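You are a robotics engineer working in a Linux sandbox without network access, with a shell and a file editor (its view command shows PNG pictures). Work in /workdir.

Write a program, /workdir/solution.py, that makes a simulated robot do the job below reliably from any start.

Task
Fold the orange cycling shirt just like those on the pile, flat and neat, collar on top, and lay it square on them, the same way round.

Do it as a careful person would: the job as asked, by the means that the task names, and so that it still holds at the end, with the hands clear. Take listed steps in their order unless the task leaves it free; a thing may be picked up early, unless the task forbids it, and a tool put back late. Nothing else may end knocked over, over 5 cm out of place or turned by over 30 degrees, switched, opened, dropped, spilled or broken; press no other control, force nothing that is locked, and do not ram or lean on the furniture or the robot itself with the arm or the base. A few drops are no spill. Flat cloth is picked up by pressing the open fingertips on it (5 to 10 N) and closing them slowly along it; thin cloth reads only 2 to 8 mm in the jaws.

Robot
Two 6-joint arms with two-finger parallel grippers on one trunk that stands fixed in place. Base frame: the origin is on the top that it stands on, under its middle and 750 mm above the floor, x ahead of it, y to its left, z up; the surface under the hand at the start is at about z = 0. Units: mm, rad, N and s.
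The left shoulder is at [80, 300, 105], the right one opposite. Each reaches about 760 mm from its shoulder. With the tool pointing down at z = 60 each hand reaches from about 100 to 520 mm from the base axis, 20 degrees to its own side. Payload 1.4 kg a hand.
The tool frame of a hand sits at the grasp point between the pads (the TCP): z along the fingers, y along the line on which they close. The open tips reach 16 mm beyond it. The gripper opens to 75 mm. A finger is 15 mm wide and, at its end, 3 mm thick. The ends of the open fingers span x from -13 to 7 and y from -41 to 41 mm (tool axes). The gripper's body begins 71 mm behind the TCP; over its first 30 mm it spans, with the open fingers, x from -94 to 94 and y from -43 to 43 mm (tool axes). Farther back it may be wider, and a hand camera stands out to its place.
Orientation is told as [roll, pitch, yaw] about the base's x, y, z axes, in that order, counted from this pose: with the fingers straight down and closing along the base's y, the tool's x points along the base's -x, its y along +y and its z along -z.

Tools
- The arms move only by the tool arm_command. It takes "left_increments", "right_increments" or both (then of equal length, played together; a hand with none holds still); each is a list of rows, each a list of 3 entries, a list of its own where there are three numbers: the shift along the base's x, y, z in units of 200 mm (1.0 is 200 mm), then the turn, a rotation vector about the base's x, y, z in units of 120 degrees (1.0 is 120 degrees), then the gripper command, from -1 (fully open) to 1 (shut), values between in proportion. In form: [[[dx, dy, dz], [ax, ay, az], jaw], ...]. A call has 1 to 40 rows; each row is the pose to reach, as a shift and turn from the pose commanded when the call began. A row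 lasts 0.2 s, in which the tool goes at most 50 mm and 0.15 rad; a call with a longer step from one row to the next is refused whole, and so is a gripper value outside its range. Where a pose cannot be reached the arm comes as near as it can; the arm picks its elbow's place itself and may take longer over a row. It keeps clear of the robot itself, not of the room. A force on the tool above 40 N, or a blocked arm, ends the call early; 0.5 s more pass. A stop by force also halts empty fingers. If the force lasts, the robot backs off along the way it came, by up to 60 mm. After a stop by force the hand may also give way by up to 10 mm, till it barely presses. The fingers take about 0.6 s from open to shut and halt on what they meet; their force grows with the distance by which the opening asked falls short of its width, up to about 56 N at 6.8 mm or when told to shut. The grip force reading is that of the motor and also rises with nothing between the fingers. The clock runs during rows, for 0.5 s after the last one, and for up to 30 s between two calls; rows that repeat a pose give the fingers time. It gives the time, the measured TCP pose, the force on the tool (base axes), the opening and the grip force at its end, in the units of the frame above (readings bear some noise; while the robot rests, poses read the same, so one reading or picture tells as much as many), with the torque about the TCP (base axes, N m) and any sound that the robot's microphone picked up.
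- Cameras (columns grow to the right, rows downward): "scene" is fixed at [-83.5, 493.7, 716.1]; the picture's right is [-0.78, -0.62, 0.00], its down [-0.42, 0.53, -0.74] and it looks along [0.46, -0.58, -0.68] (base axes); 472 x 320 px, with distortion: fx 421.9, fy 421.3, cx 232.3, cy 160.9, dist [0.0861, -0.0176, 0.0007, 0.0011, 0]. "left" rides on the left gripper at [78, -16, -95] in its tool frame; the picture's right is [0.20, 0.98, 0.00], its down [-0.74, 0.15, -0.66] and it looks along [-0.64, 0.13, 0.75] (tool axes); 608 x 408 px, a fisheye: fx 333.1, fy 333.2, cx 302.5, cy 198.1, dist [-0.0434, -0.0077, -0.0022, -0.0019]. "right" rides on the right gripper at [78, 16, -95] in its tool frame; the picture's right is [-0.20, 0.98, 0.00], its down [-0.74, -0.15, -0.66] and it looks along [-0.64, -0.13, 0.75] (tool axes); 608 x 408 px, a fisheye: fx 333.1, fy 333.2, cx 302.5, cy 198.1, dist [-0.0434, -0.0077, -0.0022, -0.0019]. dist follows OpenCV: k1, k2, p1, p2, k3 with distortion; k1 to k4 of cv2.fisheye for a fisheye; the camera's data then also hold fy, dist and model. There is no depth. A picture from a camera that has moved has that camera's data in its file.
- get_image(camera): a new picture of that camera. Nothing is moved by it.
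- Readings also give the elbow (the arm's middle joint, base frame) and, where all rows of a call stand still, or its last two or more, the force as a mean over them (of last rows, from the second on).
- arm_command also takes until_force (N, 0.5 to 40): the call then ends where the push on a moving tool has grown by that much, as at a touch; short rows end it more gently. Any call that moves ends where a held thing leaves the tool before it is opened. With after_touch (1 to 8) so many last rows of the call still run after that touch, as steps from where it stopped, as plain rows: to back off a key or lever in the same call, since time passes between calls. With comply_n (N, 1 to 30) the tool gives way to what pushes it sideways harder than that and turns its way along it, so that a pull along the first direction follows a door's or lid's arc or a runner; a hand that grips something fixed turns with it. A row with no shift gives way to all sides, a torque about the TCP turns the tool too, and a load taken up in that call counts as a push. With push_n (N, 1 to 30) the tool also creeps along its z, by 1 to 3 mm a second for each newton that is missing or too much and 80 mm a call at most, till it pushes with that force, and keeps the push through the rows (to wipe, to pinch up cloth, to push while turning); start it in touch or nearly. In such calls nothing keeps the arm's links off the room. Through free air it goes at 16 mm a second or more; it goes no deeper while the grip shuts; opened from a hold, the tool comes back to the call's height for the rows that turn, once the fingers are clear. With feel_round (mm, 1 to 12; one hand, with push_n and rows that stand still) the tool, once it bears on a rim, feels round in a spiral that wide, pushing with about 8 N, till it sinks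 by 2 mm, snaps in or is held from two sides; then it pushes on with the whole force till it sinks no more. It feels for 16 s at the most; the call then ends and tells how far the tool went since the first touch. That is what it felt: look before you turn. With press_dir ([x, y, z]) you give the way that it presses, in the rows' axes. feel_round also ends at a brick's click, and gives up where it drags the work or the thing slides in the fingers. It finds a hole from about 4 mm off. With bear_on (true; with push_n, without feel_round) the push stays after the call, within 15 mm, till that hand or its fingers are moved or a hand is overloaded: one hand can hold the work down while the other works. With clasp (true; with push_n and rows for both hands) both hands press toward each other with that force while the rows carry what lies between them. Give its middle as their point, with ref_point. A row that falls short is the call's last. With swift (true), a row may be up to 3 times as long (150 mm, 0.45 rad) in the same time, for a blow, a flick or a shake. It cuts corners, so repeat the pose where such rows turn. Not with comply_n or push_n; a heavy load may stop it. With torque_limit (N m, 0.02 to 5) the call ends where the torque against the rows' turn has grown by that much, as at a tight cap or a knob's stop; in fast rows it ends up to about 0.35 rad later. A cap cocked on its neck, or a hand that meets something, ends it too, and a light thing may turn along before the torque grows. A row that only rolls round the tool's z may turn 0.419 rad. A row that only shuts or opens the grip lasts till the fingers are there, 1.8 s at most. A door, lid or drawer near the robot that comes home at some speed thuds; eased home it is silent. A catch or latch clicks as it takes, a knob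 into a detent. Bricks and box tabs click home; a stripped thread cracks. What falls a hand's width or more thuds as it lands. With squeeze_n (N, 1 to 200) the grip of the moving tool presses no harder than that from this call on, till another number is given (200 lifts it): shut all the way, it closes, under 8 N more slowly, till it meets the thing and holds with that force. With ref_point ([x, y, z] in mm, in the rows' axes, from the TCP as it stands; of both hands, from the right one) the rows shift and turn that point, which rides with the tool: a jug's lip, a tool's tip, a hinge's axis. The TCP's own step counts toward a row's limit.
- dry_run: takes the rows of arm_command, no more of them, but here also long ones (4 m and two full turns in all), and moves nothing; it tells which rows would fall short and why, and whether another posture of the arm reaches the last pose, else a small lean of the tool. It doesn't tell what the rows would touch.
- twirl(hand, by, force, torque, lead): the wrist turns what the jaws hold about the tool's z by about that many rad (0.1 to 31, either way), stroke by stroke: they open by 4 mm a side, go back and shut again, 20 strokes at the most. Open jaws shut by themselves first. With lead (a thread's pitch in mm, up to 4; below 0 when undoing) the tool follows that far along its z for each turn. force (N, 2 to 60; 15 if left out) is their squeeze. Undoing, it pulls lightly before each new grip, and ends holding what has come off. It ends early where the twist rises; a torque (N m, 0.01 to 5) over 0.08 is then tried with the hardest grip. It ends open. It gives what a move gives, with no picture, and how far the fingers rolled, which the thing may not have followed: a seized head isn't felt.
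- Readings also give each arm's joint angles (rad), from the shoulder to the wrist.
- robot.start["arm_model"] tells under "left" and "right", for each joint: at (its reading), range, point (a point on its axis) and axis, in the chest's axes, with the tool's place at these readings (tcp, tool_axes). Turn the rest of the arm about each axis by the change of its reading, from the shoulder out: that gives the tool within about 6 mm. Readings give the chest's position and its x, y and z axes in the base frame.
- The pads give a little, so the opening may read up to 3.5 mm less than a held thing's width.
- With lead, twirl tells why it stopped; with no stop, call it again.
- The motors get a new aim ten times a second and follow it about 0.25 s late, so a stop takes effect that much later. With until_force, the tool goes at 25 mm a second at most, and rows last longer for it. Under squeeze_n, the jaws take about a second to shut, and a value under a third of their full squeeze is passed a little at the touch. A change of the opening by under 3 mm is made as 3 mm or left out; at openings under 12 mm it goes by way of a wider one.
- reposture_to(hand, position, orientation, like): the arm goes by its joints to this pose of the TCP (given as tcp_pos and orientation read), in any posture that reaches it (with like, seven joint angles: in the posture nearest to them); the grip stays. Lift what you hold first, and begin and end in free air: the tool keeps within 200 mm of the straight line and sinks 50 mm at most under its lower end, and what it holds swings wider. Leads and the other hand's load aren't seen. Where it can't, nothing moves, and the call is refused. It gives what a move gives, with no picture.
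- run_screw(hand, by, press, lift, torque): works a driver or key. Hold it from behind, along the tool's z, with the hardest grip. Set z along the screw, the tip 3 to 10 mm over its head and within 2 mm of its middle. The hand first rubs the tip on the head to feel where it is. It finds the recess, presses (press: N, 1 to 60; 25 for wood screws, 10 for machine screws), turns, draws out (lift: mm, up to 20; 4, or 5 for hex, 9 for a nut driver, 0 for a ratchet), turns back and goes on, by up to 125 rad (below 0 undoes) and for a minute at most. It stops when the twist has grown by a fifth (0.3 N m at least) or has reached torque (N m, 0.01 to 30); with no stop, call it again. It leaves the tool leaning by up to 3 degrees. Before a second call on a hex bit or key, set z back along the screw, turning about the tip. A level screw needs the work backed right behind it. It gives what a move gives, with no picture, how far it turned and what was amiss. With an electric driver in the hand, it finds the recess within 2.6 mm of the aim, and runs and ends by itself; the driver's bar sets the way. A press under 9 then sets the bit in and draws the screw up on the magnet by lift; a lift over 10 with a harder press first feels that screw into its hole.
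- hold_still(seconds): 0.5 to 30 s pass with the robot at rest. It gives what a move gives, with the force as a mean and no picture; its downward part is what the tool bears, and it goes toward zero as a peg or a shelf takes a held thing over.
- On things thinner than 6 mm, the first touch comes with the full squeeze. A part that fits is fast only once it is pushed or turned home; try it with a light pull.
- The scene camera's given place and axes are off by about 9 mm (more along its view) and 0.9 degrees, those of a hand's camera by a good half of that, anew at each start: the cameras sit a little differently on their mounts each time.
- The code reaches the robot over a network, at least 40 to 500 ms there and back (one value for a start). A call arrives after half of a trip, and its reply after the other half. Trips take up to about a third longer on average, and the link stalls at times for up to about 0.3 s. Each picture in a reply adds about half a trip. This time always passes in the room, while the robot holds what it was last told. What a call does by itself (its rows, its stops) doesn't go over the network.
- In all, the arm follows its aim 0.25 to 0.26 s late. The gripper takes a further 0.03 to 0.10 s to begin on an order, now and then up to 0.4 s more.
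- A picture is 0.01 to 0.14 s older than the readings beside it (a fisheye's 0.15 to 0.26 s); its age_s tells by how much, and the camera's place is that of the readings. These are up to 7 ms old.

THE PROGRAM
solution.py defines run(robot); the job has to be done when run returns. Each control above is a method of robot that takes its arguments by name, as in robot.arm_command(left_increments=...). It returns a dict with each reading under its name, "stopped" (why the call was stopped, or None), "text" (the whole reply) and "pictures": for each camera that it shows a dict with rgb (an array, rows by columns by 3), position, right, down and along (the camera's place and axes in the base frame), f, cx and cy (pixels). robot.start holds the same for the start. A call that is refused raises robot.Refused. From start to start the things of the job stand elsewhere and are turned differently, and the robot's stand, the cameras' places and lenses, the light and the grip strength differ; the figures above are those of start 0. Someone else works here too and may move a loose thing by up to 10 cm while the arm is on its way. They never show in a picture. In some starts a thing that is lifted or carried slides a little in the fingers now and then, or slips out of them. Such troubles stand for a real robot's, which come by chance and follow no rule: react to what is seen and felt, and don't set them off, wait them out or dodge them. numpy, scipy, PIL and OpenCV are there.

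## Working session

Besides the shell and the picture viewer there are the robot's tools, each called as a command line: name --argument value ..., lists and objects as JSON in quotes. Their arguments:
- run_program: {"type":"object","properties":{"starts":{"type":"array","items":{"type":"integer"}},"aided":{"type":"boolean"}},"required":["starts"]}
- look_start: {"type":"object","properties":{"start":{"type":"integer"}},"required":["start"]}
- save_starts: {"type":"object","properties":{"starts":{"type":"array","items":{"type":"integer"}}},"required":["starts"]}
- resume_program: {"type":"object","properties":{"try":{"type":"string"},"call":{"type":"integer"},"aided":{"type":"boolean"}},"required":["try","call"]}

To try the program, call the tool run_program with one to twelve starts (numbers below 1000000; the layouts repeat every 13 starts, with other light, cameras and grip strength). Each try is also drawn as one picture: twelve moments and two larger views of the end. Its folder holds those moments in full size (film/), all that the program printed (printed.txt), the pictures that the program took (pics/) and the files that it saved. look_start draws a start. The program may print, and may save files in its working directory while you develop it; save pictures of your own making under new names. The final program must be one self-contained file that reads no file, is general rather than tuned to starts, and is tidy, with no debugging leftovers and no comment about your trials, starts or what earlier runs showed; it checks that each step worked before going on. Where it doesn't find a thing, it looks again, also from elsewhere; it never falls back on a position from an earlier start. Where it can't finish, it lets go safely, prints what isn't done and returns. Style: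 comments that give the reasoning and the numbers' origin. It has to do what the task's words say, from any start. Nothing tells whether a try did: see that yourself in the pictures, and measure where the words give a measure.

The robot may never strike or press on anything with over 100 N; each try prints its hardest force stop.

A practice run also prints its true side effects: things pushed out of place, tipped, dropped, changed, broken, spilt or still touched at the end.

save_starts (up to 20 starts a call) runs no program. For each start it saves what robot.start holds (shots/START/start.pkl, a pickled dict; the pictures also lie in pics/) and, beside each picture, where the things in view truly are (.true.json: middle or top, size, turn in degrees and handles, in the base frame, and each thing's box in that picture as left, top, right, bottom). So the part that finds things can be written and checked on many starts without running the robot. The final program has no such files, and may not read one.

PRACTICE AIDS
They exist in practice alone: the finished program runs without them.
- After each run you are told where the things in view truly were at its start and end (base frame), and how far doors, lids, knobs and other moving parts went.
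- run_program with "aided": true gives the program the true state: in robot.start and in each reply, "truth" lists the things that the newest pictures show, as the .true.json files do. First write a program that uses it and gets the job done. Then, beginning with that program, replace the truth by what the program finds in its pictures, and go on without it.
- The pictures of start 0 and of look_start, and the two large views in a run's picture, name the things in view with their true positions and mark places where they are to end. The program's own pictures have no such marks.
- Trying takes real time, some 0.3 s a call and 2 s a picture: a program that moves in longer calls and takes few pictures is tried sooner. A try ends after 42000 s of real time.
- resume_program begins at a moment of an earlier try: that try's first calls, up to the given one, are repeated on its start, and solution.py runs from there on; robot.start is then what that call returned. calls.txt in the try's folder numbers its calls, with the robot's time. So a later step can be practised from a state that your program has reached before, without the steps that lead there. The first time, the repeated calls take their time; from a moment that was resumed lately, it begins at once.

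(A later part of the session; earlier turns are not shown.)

View /workdir/dev/m.png

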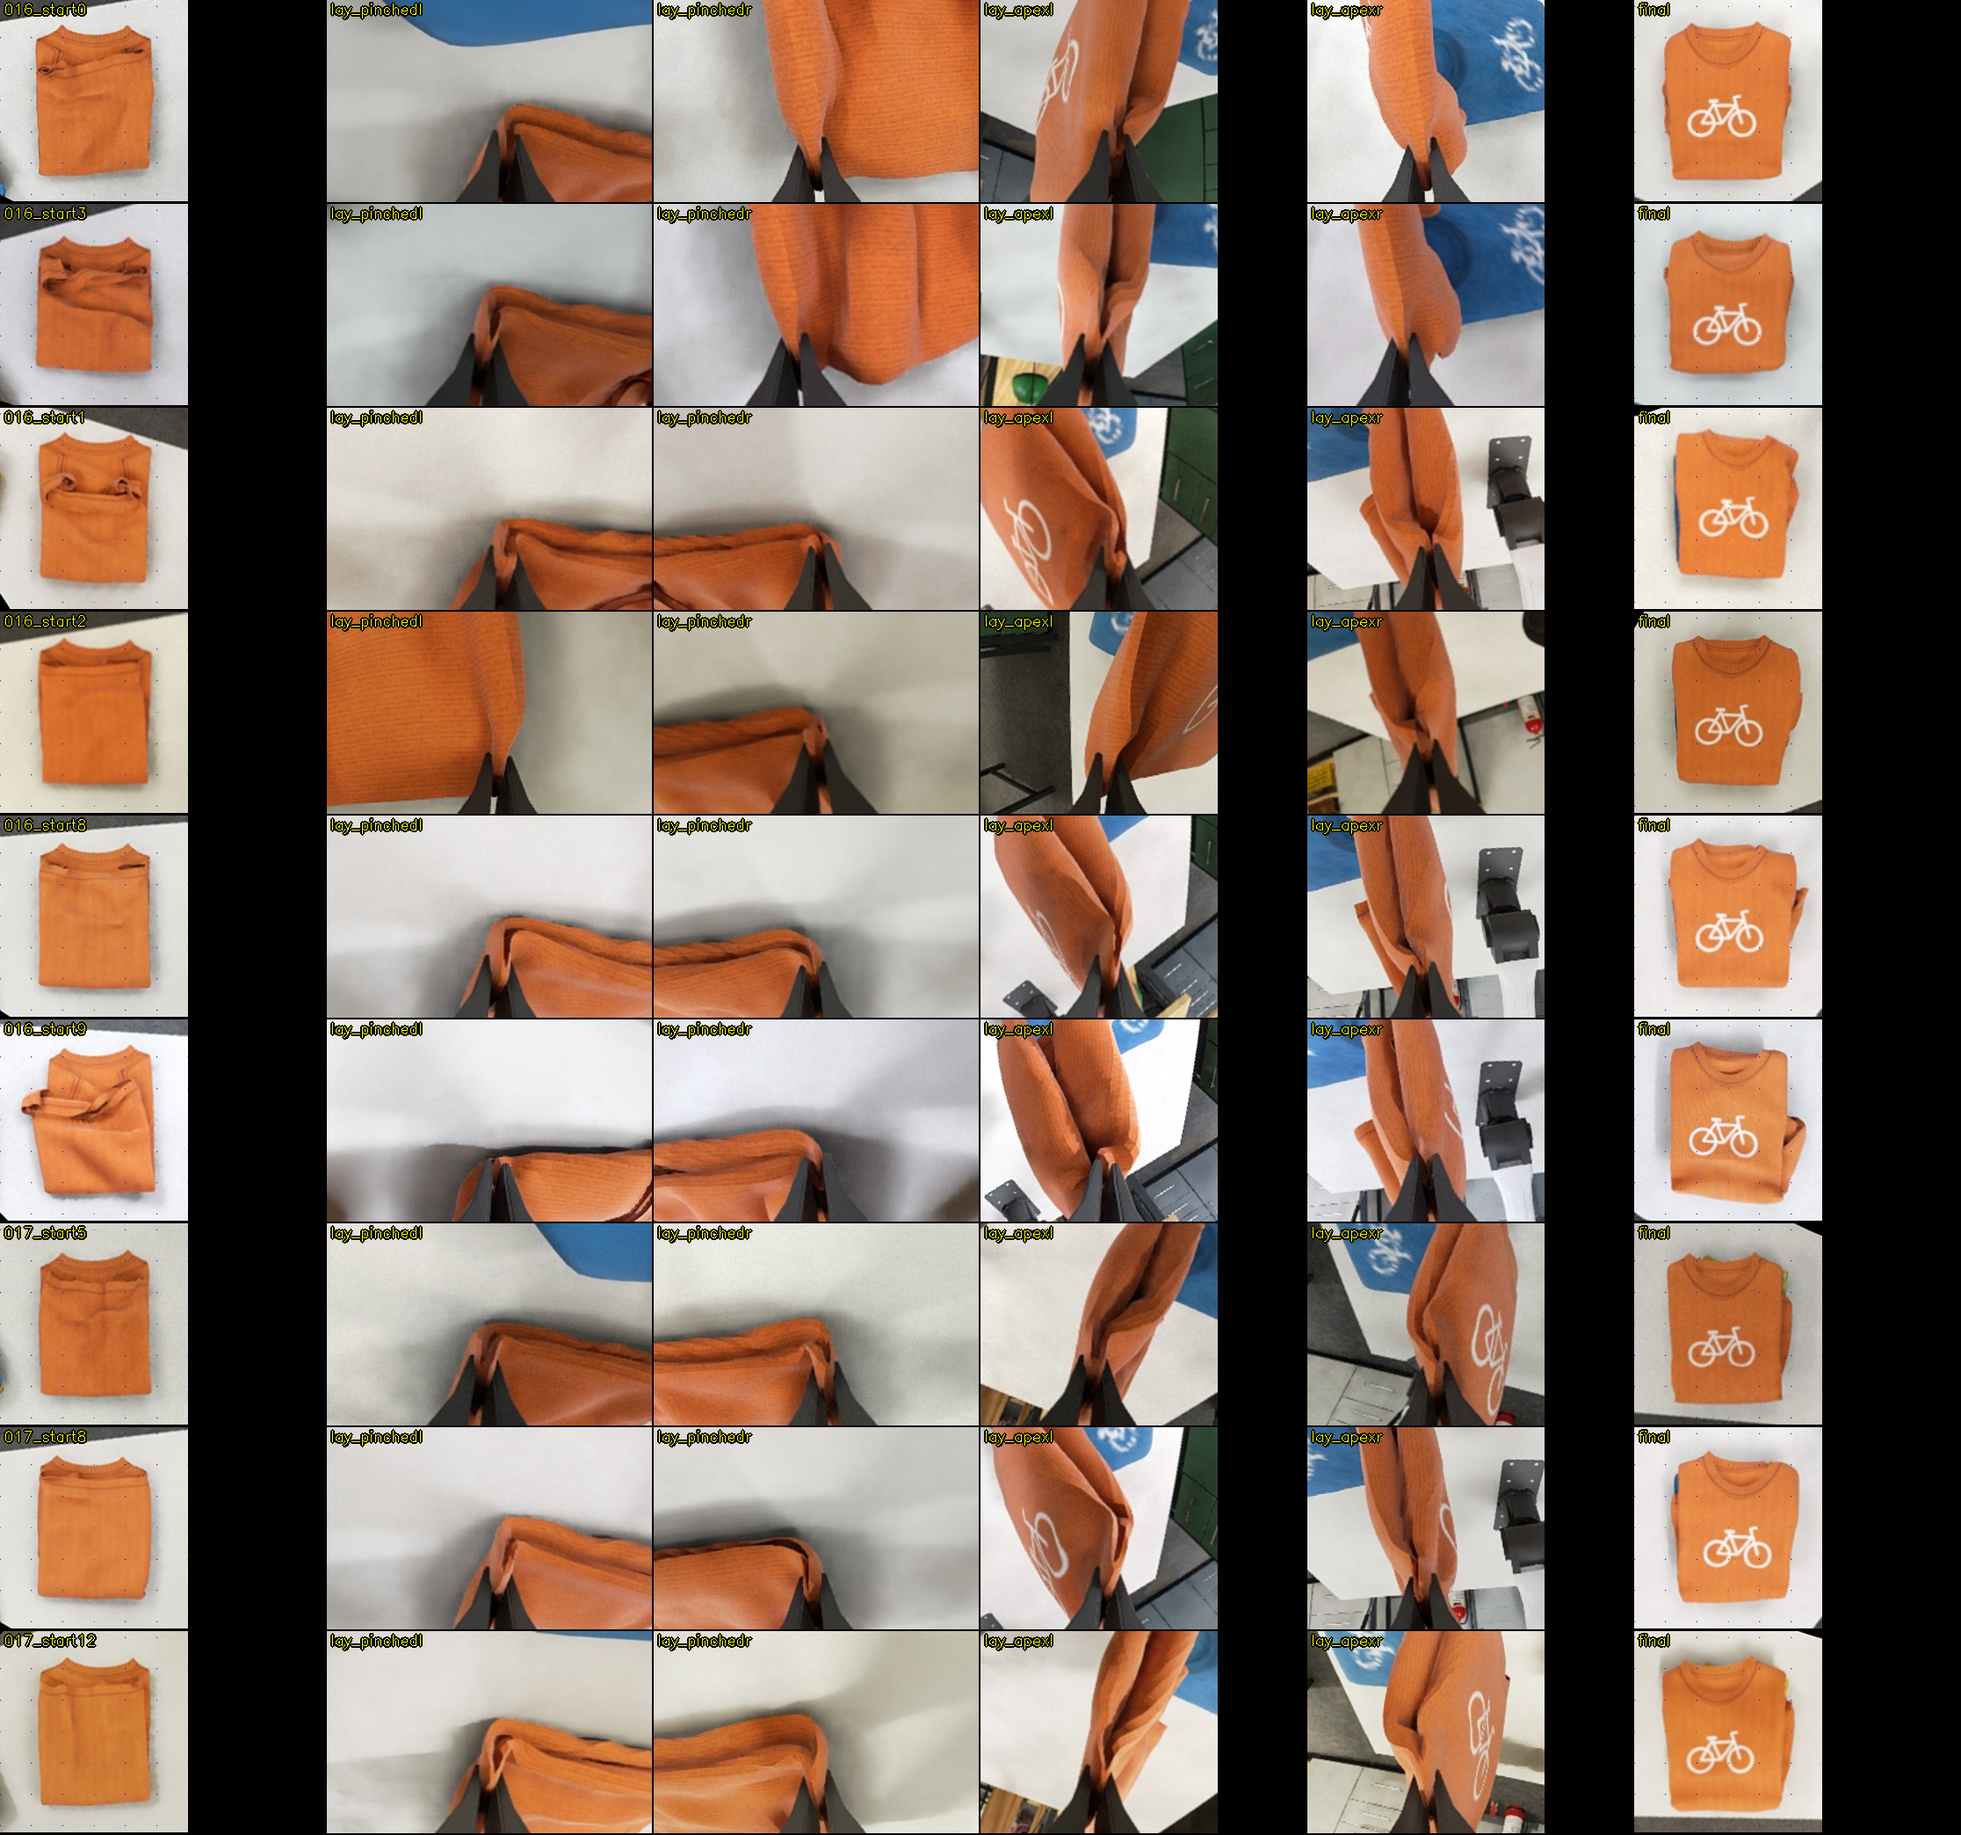

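```bash
cd /workdir; for d in runs/002* runs/003* runs/004_start0 runs/005_start0 runs/008_start0 runs/014* runs/017_start0 runs/017_start11 runs/017_start8; do echo $d $(tail -1 $d/calls.txt | cut -c1-60) $(grep -h "^real" $d/log.txt 2>/dev/null); done; head -5 runs/017_start8/calls.txt | cut -c1-150; grep -n "" runs/017_start2/calls.txt | sed -n 60,100p | cut -c1-110
```

```text
runs/002_start1
runs/003_start1 15 22.6 s get_image
runs/004_start0 16 25.2 s get_image
runs/005_start0 55 46.4 s get_image
runs/008_start0 37 51.5 s get_image real 156
runs/014_start0 162 36.0 s dry_run
runs/014_start3 162 49.4 s dry_run
runs/017_start0 129 227.4 s arm_command real 4419
runs/017_start11 99 180.6 s get_image real 4680
runs/017_start8 132 220.0 s arm_command real 4078
1 1.3 s arm_command
2 3.5 s arm_command
3 3.6 s get_image
4 5.7 s arm_command
5 5.8 s get_image
60:60 119.6 s get_image
61:61 120.3 s get_image
62:62 122.9 s arm_command
63:63 125.1 s arm_command
64:64 127.3 s arm_command
65:65 129.7 s arm_command
66:66 130.2 s get_image
67:67 132.8 s arm_command
68:68 133.3 s get_image
69:69 138.7 s arm_command
70:70 141.8 s arm_command
71:71 143.3 s arm_command
72:72 145.1 s arm_command
73:73 151.6 s arm_command
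74:74 152.8 s arm_command
75:75 155.1 s arm_command
76:76 157.6 s arm_command
77:77 160.0 s arm_command
78:78 161.4 s arm_command
79:79 168.9 s arm_command
80:80 171.0 s arm_command
81:81 173.0 s arm_command
82:82 173.6 s get_image
83:83 176.2 s arm_command
84:84 178.4 s arm_command
85:85 178.9 s get_image
86:86 184.7 s arm_command
87:87 187.0 s arm_command
88:88 188.4 s arm_command
89:89 188.9 s get_image
90:90 189.8 s get_image
91:91 191.7 s arm_command
92:92 193.4 s arm_command
93:93 198.0 s arm_command
94:94 199.9 s arm_command
95:95 200.4 s get_image
96:96 201.3 s get_image
97:97 204.6 s arm_command
98:98 209.0 s arm_command
99:99 209.6 s get_image
100:100 210.3 s get_imagetail: cannot open 'runs/002_start1/calls.txt' for reading: No such file or directory
```

```bash
cd /workdir; ls; wc -l src/*.py dev/*.py; cat build.sh; cat src/a_base.py
```

```text
build.sh
dev
log.txt
old
pics
runs
shots
solution.py
src
start0
views.pkl
   399 src/a_base.py
   224 src/b_see.py
   103 src/c_pile.py
   720 src/d_job.py
    15 dev/c1.py
    11 dev/c2.py
    23 dev/c3.py
    45 dev/cal.py
    34 dev/cal2.py
    37 dev/cal3.py
    56 dev/cloth.py
    13 dev/clr.py
    55 dev/clr2.py
    22 dev/clr3.py
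    42 dev/clrfit.py
     7 dev/clrfit2.py
     7 dev/crop.py
    22 dev/e1.py
    43 dev/e2.py
    37 dev/e3.py
   101 dev/e4.py
    50 dev/e5.py
    39 dev/e6.py
    82 dev/fake.py
    11 dev/firstfinal.py
    14 dev/gaps.py
    84 dev/hooks.py
   233 dev/lib.py
    20 dev/map.py
    14 dev/map2.py
     7 dev/map3.py
    38 dev/mast.py
    20 dev/mast2.py
    11 dev/mont.py
    10 dev/reach.py
    36 dev/recal.py
     6 dev/recal_all.py
    13 dev/search.py
    11 dev/show.py
     8 dev/summ.py
     7 dev/t.py
    17 dev/tcal.py
    23 dev/tpile.py
     5 dev/var.py
    27 dev/viz.py
    71 dev/x11.py
  2873 total
cat src/a_base.py src/b_see.py src/c_pile.py src/d_job.py dev/hooks.py dev/var.py > solution.py
import itertools

import cv2
import numpy as np
from scipy.ndimage import map_coordinates
from scipy.optimize import least_squares
from scipy.spatial import cKDTree
from scipy.spatial.transform import Rotation

HANDS = ("left", "right")
DOWN = np.diag([-1.0, 1.0, -1.0])   # tool axes at orientation [0, 0, 0]
TIP = np.array([-3.0, 0.0, 16.0])   # middle of the fingertips in the tool frame
OPENING = 75.0


class Trouble(Exception):
    """A step has failed in a way that the program cannot mend."""


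def note(*words):
    pass


# ---------------------------------------------------------------- geometry

def unit(v):
    v = np.asarray(v, float)
    return v / (np.linalg.norm(v) + 1e-12)


def turn(vector):
    return Rotation.from_rotvec(vector).as_matrix()


def turn_vector(matrix):
    return Rotation.from_matrix(matrix).as_rotvec()


def bearing(v):
    return np.arctan2(v[1], v[0])


def toward(angle):
    return np.array([np.cos(angle), np.sin(angle)])


def wrap(angle):
    return (angle + np.pi) % (2 * np.pi) - np.pi


def at(xy, z):
    return np.array([xy[0], xy[1], z], float)


def normal(v):
    return np.array([-v[1], v[0]])


def limit(v, most):
    return v * min(1.0, most / (np.linalg.norm(v) + 1e-12))


class Frame:
    """A garment's own axes on the table: u from collar to hem, v to the left of that."""

    def __init__(self, origin, angle):
        self.origin, self.angle = np.array(origin, float), float(angle)
        self.axes = np.array([toward(angle), toward(angle + np.pi / 2)])

    def world(self, uv):
        return self.origin + np.asarray(uv, float) @ self.axes

    def local(self, xy):
        return (np.asarray(xy, float) - self.origin) @ self.axes.T

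    def moved(self, uv, by=0.0):
        return Frame(self.world(uv), self.angle + by)

    def seen(self, other):
        """The shift and turn that lead from this frame to the other."""
        return self.local(other.origin), wrap(other.angle - self.angle)

    def between(self, other, share, turned):
        return Frame(self.origin + (other.origin - self.origin) * share, self.angle + turned)


def edge_distance(points, polygon):
    """Distance of each point from an anticlockwise polygon, positive outside."""
    side = np.roll(polygon, -1, 0) - polygon
    d = points[:, None] - polygon
    t = np.clip((d * side).sum(-1) / (side * side).sum(-1), 0, 1)
    r = d - t[..., None] * side
    i = (r * r).sum(-1).argmin(1)
    r, side = r[np.arange(len(points)), i], side[i]
    return np.hypot(*r.T) * np.sign(r[:, 0] * side[:, 1] - r[:, 1] * side[:, 0])


def box(length, width):
    return np.array([(-1, -1), (1, -1), (1, 1), (-1, 1)]) * [length / 2, width / 2]


def along_line(corners, step=4.0):
    """Evenly spaced points on a line through the given corners."""
    corners = np.asarray(corners, float)
    s = np.r_[0, np.cumsum(np.linalg.norm(np.diff(corners, axis=0), axis=1))]
    t = np.linspace(0, s[-1], max(2, int(s[-1] / step)))
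    return np.c_[np.interp(t, s, corners[:, 0]), np.interp(t, s, corners[:, 1])]


# ---------------------------------------------------------------- the arms

def aim_at(xy, z, heading, lean=(0, 0)):
    """A goal for the fingertips: their place, the bearing along which they close and the way they point."""
    return at(xy, z), heading, unit(at(lean, -1))


class Arm:
    """One arm: its kinematics and the errors of its readings.

    Postures (q) are true joint angles, that is readings plus `offsets`; only `move`
    turns them into commands."""

    JOINTS = [0, 1, 3, 4, 5, 6]     # the third entry of the readings is no joint
    STIFFNESS = np.array([80, 80, 80, 10, 10, 10.0])    # N m per rad
    # Spheres that wrap the base, the upper arm, the forearm, the wrist and the hand, fitted to the
    # places where dry_run reports that one arm meets the other. The hand's are given in tool axes.
    HAND = np.array([(-75, 0, -108), (-42, 52, -102), (-42, -52, -102), (88, 24, -112), (42, 15, -110), (-15, 0, -50.0), TIP])
    BODY = np.array([(x, y, -85.0) for x in (-90, -30, 30) for y in (-40, 40)])
    RADII = np.array([57, 55, 55, 55, 55, 45, 45, 32, 46, 33, 33, 14, 11, 11, 9, 8, 15, 5])

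    def __init__(self, robot, hand):
        self.robot, self.hand, self.reading = robot, hand, robot.start
        self.other = self.pile = None
        self.side = 1 if hand == "left" else -1     # the arms are mirror images
        model = robot.start["arm_model"][hand]
        chest = np.array(robot.start["chest position"], float)
        self.q0 = np.array(model["at"])[self.JOINTS]
        self.points = np.array(model["point"])[self.JOINTS] + chest
        self.axes = np.array([unit(a) for a in np.array(model["axis"])[self.JOINTS]])
        self.cross = np.array([np.cross(np.eye(3), a) for a in self.axes])
        self.tcp0 = np.array(model["tcp"]) + chest
        self.tool0 = Rotation.from_matrix(np.array(model["tool_axes"]).T).as_matrix()
        self.base = self.points[0, :2]
        ranges = np.array(model["range"])[self.JOINTS]
        self.low, self.high = ranges[:, 0] + 0.08, ranges[:, 1] - 0.08
        self.low[2] = 0.75          # a nearly straight arm follows its aim badly
        if hand == "right":
            self.low[0] = -0.36     # a bicycle's handlebar overhangs the table beside this elbow
        self.offsets = np.zeros(6)
        self.rest = np.array([max(-0.5, self.low[0] + 0.15), -0.1, 1.5, 1.3, np.pi / 2, 0.0])
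        self.resting_spheres = self.spheres(*self.chain(self.rest))
        self.mount = np.zeros(6)    # the camera's turn and shift on its mount, in tool axes
        self.aim, self.opening = self.read_pose(), OPENING
        picture = robot.start["pictures"][hand]
        place, tool = self.aim
        self.lens = {k: v for k, v in picture.items() if k != "rgb"}
        self.camera = tool.T @ (picture["position"] - place)
        self.camera_axes = np.array([picture["right"], picture["down"], picture["along"]]) @ tool

    def read(self, what):
        return np.array(self.reading[f"{self.hand}_{what}"], float)

    def read_pose(self):
        return self.read("tcp_pos"), Rotation.from_euler("xyz", self.read("orientation")).as_matrix() @ DOWN

    def posture(self):
        return self.read("joint angles")[self.JOINTS] + self.offsets

    def reach(self, xy):
        return np.linalg.norm(np.asarray(xy) - self.base, axis=-1)

    def chain(self, q):
        """TCP, tool axes, and a point and the axis of each joint."""
        R, t, points, axes = np.eye(3), np.zeros(3), [], []
        for point, axis, K, d in zip(self.points, self.axes, self.cross, q - self.q0):
            points.append(R @ point + t)
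            axes.append(R @ axis)
            step = np.eye(3) + np.sin(d) * K + (1 - np.cos(d)) * K @ K
            t, R = t + R @ (point - step @ point), R @ step
        return R @ self.tcp0 + t, R @ self.tool0, np.array(points), np.array(axes)

    def tip(self, q=None):
        place, tool = self.chain(self.posture() if q is None else q)[:2]
        return place + tool @ TIP, tool

    def spheres(self, place, tool, points, axes):
        shoulder, elbow, forearm, wrist = points[1:5]
        ahead, outward = unit(forearm - elbow), self.side * axes[4]
        crank = elbow + 89 * np.cross(ahead, axes[2])
        return np.vstack([at(self.base, 40), np.linspace(shoulder, elbow, 4), crank, (crank + forearm) / 2 - 35 * ahead,
                          forearm - 70 * ahead, (2 * forearm + wrist) / 3, wrist + 31 * outward, wrist - 38 * outward,
                          place + self.HAND * [1, -self.side, 1] @ tool.T])

    def misfit(self, q, goal, level):
        """How badly a posture meets a goal, and the middles of the arm's spheres.

        The place counts most; the fingers point as asked where reach and room allow. `level`
        keeps both tips equally high, or as unequally as the goal has them, as a pinch needs."""
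        place, tool, points, axes = self.chain(q)
        elbow, spheres = points[2], self.spheres(place, tool, points, axes)
        body = place + np.vstack([self.BODY, self.camera]) @ tool.T
        # The hand and the wrist stay well over what the fingertips touch, and over the pile.
        parts = np.vstack([body, spheres[5:11] - np.outer(self.RADII[5:11], [0, 0, 1])])
        floor = min(goal[0][2], 60) + 48
        if self.pile:
            floor = np.maximum(floor, (self.pile.height + 30) * np.clip((70 - self.pile.distance(parts[:, :2])) / 35, 0, 1))
        # Clearances from the arm's base, the mast's wide foot and its pole at which dry_run finds
        # the way free, plus 10 mm.
        crowding = [*(112 - self.reach(body[:, :2])), *(76 - np.hypot(np.hypot(*body[:, :2].T), np.maximum(body[:, 2] - 105, 0))),
                    (30 + self.RADII - np.hypot(*spheres[:, :2].T)).max(), (floor - parts[:, 2]).max()]
        # The elbow stays over the table, clear of the room behind it.
        crowding += [0.5 * max(0, abs(elbow[1]) - 260) - 30 - elbow[0]]
        slope = np.clip(goal[2][:2] @ toward(goal[1]), -0.2, 0.2)
        return np.r_[3 * (place + tool @ TIP - goal[0]), 40 * wrap(bearing(tool[:, 1]) - goal[1]), (40 if level else 20) * (tool[:, 2] - goal[2]),
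                     (150 if level else 0) * (tool[2, 1] - slope), np.maximum(crowding, 0)], spheres

    def guess(self, goal):
        azimuth = bearing(goal[0][:2] - self.base)
        return np.r_[-self.side * azimuth, self.q0[1:5], -self.side * wrap(azimuth + np.pi / 2 - goal[1])]

    def pressed(self, q, newtons):
        """The aim that makes the soft joints press the fingertips straight down from posture q."""
        _, _, points, axes = self.chain(q)
        torques = np.cross(axes, self.tip(q)[0] - points)[:, 2] * -newtons / 1000
        return q + torques / self.STIFFNESS

    def aimed_posture(self):
        q = self.posture() - self.offsets
        for _ in range(6):
            place, tool, points, axes = self.chain(q)
            J = np.vstack([np.cross(axes, place - points).T, 200 * axes.T])
            error = np.r_[self.aim[0] - place, 200 * turn_vector(self.aim[1] @ tool.T)]
            q = q + np.linalg.solve(J.T @ J + 10 * np.eye(6), J.T @ error)
        return q + self.offsets

    def row_count(self, a, b, step, swing):
        """How many rows lead from posture a to b, each of `step` mm and `swing` rad at most."""
        poses = [self.chain(a + (b - a) * f)[:2] for f in np.linspace(0, 1, 9)]
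        return int(np.ceil(8 * max(max(np.linalg.norm(p[0] - o[0]) / step, np.linalg.norm(turn_vector(p[1] @ o[1].T)) / swing)
                                   for o, p in zip(poses, poses[1:]))))

    def clearance(self, way):
        """The least gap to the other arm, as that stands now, on a way through these postures."""
        other = self.other.spheres(*self.other.chain(self.other.posture()))
        return min(gaps(self.spheres(*self.chain(q)), other).min()
                   for a, b in zip(way, way[1:]) for q in np.linspace(a, b, 13)[1:])

    def travel(self, goal, opening=None):
        """A quick move through free air: straight, or else round the other arm by the best of some
        detours, outward or upward. Such rows cut corners, so the last posture is repeated."""
        now = self.posture()
        ways = [[now, goal]]
        if self.clearance(ways[0]) < 30:
            for q in (now, goal):
                swung = np.r_[max(q[0] - 0.35, min(q[0], -0.2)), q[1:]]
                moved = [shifted({self: q}, [x, self.side * y, z])[self] for x, y, z in ((0, 70, 30), (60, 50, 30), (0, 40, 90), (0, 170, 30))]
                ways += [[now, via, goal] for via in [swung] + moved]
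        way = max(ways, key=lambda way: min(self.clearance(way), 30))
        stopped = move({self: way[1:] + [goal]}, 125, opening, swift=True)
        if stopped:
            raise Trouble(f"the {self.hand} arm was stopped on its way ({stopped})")

    def park(self):
        """Drawn up and swung outward, out of the other arm's way and view."""
        if np.abs(self.posture() - self.rest).max() > 0.2:
            self.travel(self.rest)

    def view_posture(self, points, side=0):
        """The high posture whose camera sees the points best. The wrist is rolled far over, to
        either `side`, since only then the camera looks down past the fingers."""
        free = free_field(self.hand, 14)
        best, now = None, self.posture()
        swings = np.arange(max(-1.0, self.low[0] + 0.1), 1.6, 0.06)
        c, s = np.cos(swings)[:, None], -self.side * np.sin(swings)[:, None]
        x, y = (points - self.base).T
        swung = np.stack([c * x + s * y + self.base[0], c * y - s * x + self.base[1], 0 * c * x], -1)
        for shoulder, elbow in ((-0.15, 0.95), (0.0, 0.9), (0.25, 0.78), (0.1, 1.1), (0.5, 0.78)):
            for yaw, roll in ((0.55, 1.3), (0.35, 1.6), (0.3, 1.9), (0.1, 1.95), (-0.1, 1.95)):
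                for way in (side,) if side else (1, -1):
                    q = np.array([0, shoulder, elbow, 1.43, np.pi / 2 - way * yaw, way * roll])
                    place, tool = self.chain(q)[:2]
                    eye = place + tool @ self.camera
                    seen = pick(free, project(self.lens, (swung - eye) @ tool @ self.camera_axes.T))
                    steep = (eye[2] / np.linalg.norm(swung - eye, axis=-1)).min(1)
                    score = 4 * seen.mean(1) + steep - 0.015 * abs(q[5] - now[5])
                    for hand_part in (eye, place + tool @ [44, 0, -165.0]):
                        dx, dy = hand_part[:2] - self.base
                        ahead = self.base[0] + c[:, 0] * dx - s[:, 0] * dy
                        score -= ahead < 170        # keeps the hand well ahead of the mast
                    if not best or score.max() > best[0]:
                        best = score.max(), np.r_[swings[score.argmax()], q[1:]]
        return best[1]

    def picture(self):
        return View(self.robot.get_image(camera=self.hand)["pictures"][self.hand], self)

    def look(self, points, side=0):
        self.travel(self.view_posture(np.asarray(points, float), side), opening=0)
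        return self.picture()


def gaps(left, right):
    return np.linalg.norm(left[:, None] - right, axis=-1) - Arm.RADII[:, None] - Arm.RADII


def solve(goals, near, level, steady=12):
    """The postures, for one arm or both, that best meet their goals, and what is left of the misfit."""
    arms = list(goals)

    def misfit(x):
        errors, spheres = zip(*(arm.misfit(q, goals[arm], level) for arm, q in zip(arms, x.reshape(-1, 6))))
        if len(arms) == 2:
            # The spheres fit to 15 mm, and each arm may stray by nearly 10.
            # Staying near the last postures keeps the way from there clear as well.
            errors += (np.maximum((40 if level else 35) - gaps(*spheres), 0).ravel(), steady * (x - first))
        else:
            errors += ([max(32 - gaps(spheres[0], arms[0].other.resting_spheres).min(), 0)],)
        return np.concatenate(errors)

    low, high, first = (np.concatenate(x) for x in zip(*((arm.low, arm.high, near[arm]) for arm in arms)))
    fit = least_squares(misfit, np.clip(first, low + 1e-3, high - 1e-3), bounds=(low, high), ftol=1e-4, xtol=1e-4, max_nfev=40)
    return dict(zip(arms, fit.x.reshape(-1, 6))), np.sqrt(2 * fit.cost)


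def shifted(postures, by, level=False):
    """The postures with the fingertips moved by so much (all alike, or a row for each arm) and the
    hands turned no more than they must."""
    goals = {}
    for (arm, q), step in zip(postures.items(), np.broadcast_to(by, (len(postures), 3))):
        tip, tool = arm.tip(q)
        goals[arm] = tip + step, bearing(tool[:, 1]), tool[:, 2]
    return solve(goals, postures, level)[0]


def through(*steps):
    """The ways that lead through these postures."""
    return {arm: [step[arm] for step in steps] for arm in steps[0]}


def plan(ways, level=1):
    """Each arm's postures through its goals, the first `level` of them level, with the jaws
    whichever way round suits the whole way best. Also gives the worst misfit."""
    best = None
    for flips in itertools.product((0, np.pi), repeat=len(ways)):
        steps, worst = [], 0
        for i, step in enumerate(zip(*ways.values())):
            goals = {arm: (tip, heading + flip, pointing) for arm, flip, (tip, heading, pointing) in zip(ways, flips, step)}
            near = steps[-1] if steps else {arm: solve({arm: goal}, {arm: arm.guess(goal)}, True)[0][arm] for arm, goal in goals.items()}
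            postures, cost = solve(goals, near, i < level, 12 if steps else 0)
            steps.append(postures)
            worst = max(worst, cost * (1.5 if i < level else 1))
            if best and worst > best[1]:
                break
        else:
            best = through(*steps), worst
    return best


def move(ways, step, opening=None, touching=False, swift=False):
    """Leads one arm or both through their postures, in time with each other and in rows of `step` mm
    at most. `opening` may be a list, with one for each posture. Returns why the robot stopped, or None."""
    arms = list(ways)
    now = [arm.aimed_posture() for arm in arms]
    openings = np.broadcast_to(arms[0].opening if opening is None else opening, len(ways[arms[0]]))
    jaws, rows = arms[0].opening if np.ndim(opening) else openings[0], []
    for goals, wanted in zip(zip(*ways.values()), openings):
        n = max(1, *(arm.row_count(a, b, step, 0.39 if swift else 0.13) for arm, a, b in zip(arms, now, goals)))
        rows += [([a + (b - a) * i / n for a, b in zip(now, goals)], jaws + (wanted - jaws) * i / n) for i in range(1, n + 1)]
        now, jaws = goals, wanted
    for first in range(0, len(rows), 40):
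        increments, aims = {arm.hand + "_increments": [] for arm in arms}, {}
        for postures, jaws in rows[first:first + 40]:
            for arm, q in zip(arms, postures):
                place, tool = aims[arm] = arm.chain(q - arm.offsets)[:2]
                increments[arm.hand + "_increments"].append(
                    [((place - arm.aim[0]) / 200).tolist(), (turn_vector(tool @ arm.aim[1].T) / np.radians(120)).tolist(),
                     float(np.clip(1 - 2 * jaws / OPENING, -1, 1))])
        try:
            reading = arms[0].robot.arm_command(**increments, swift=swift)
        except arms[0].robot.Refused as refusal:
            return str(refusal)
        stopped = reading["stopped"]
        for arm, (place, tool) in aims.items():
            arm.reading, arm.opening = reading, jaws
            got, got_tool = arm.read_pose()
            note("moved", arm, rows, (place, tool), swift)
            if reading["stopped"]:
                arm.aim = got, got_tool
            elif touching:
                arm.aim = place, tool
            else:
                # Joint friction explains up to 15 mm. Beyond that the robot has held the arm
                # back, to keep it clear of itself, and has moved its aim.
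                arm.aim = got + limit(place - got, 15.0), turn(limit(turn_vector(tool @ got_tool.T), 0.06)) @ got_tool
                if np.linalg.norm(place - got) > 40:
                    stopped = f"the {arm.hand} hand fell short"
        if stopped:
            return stopped
    return None
```

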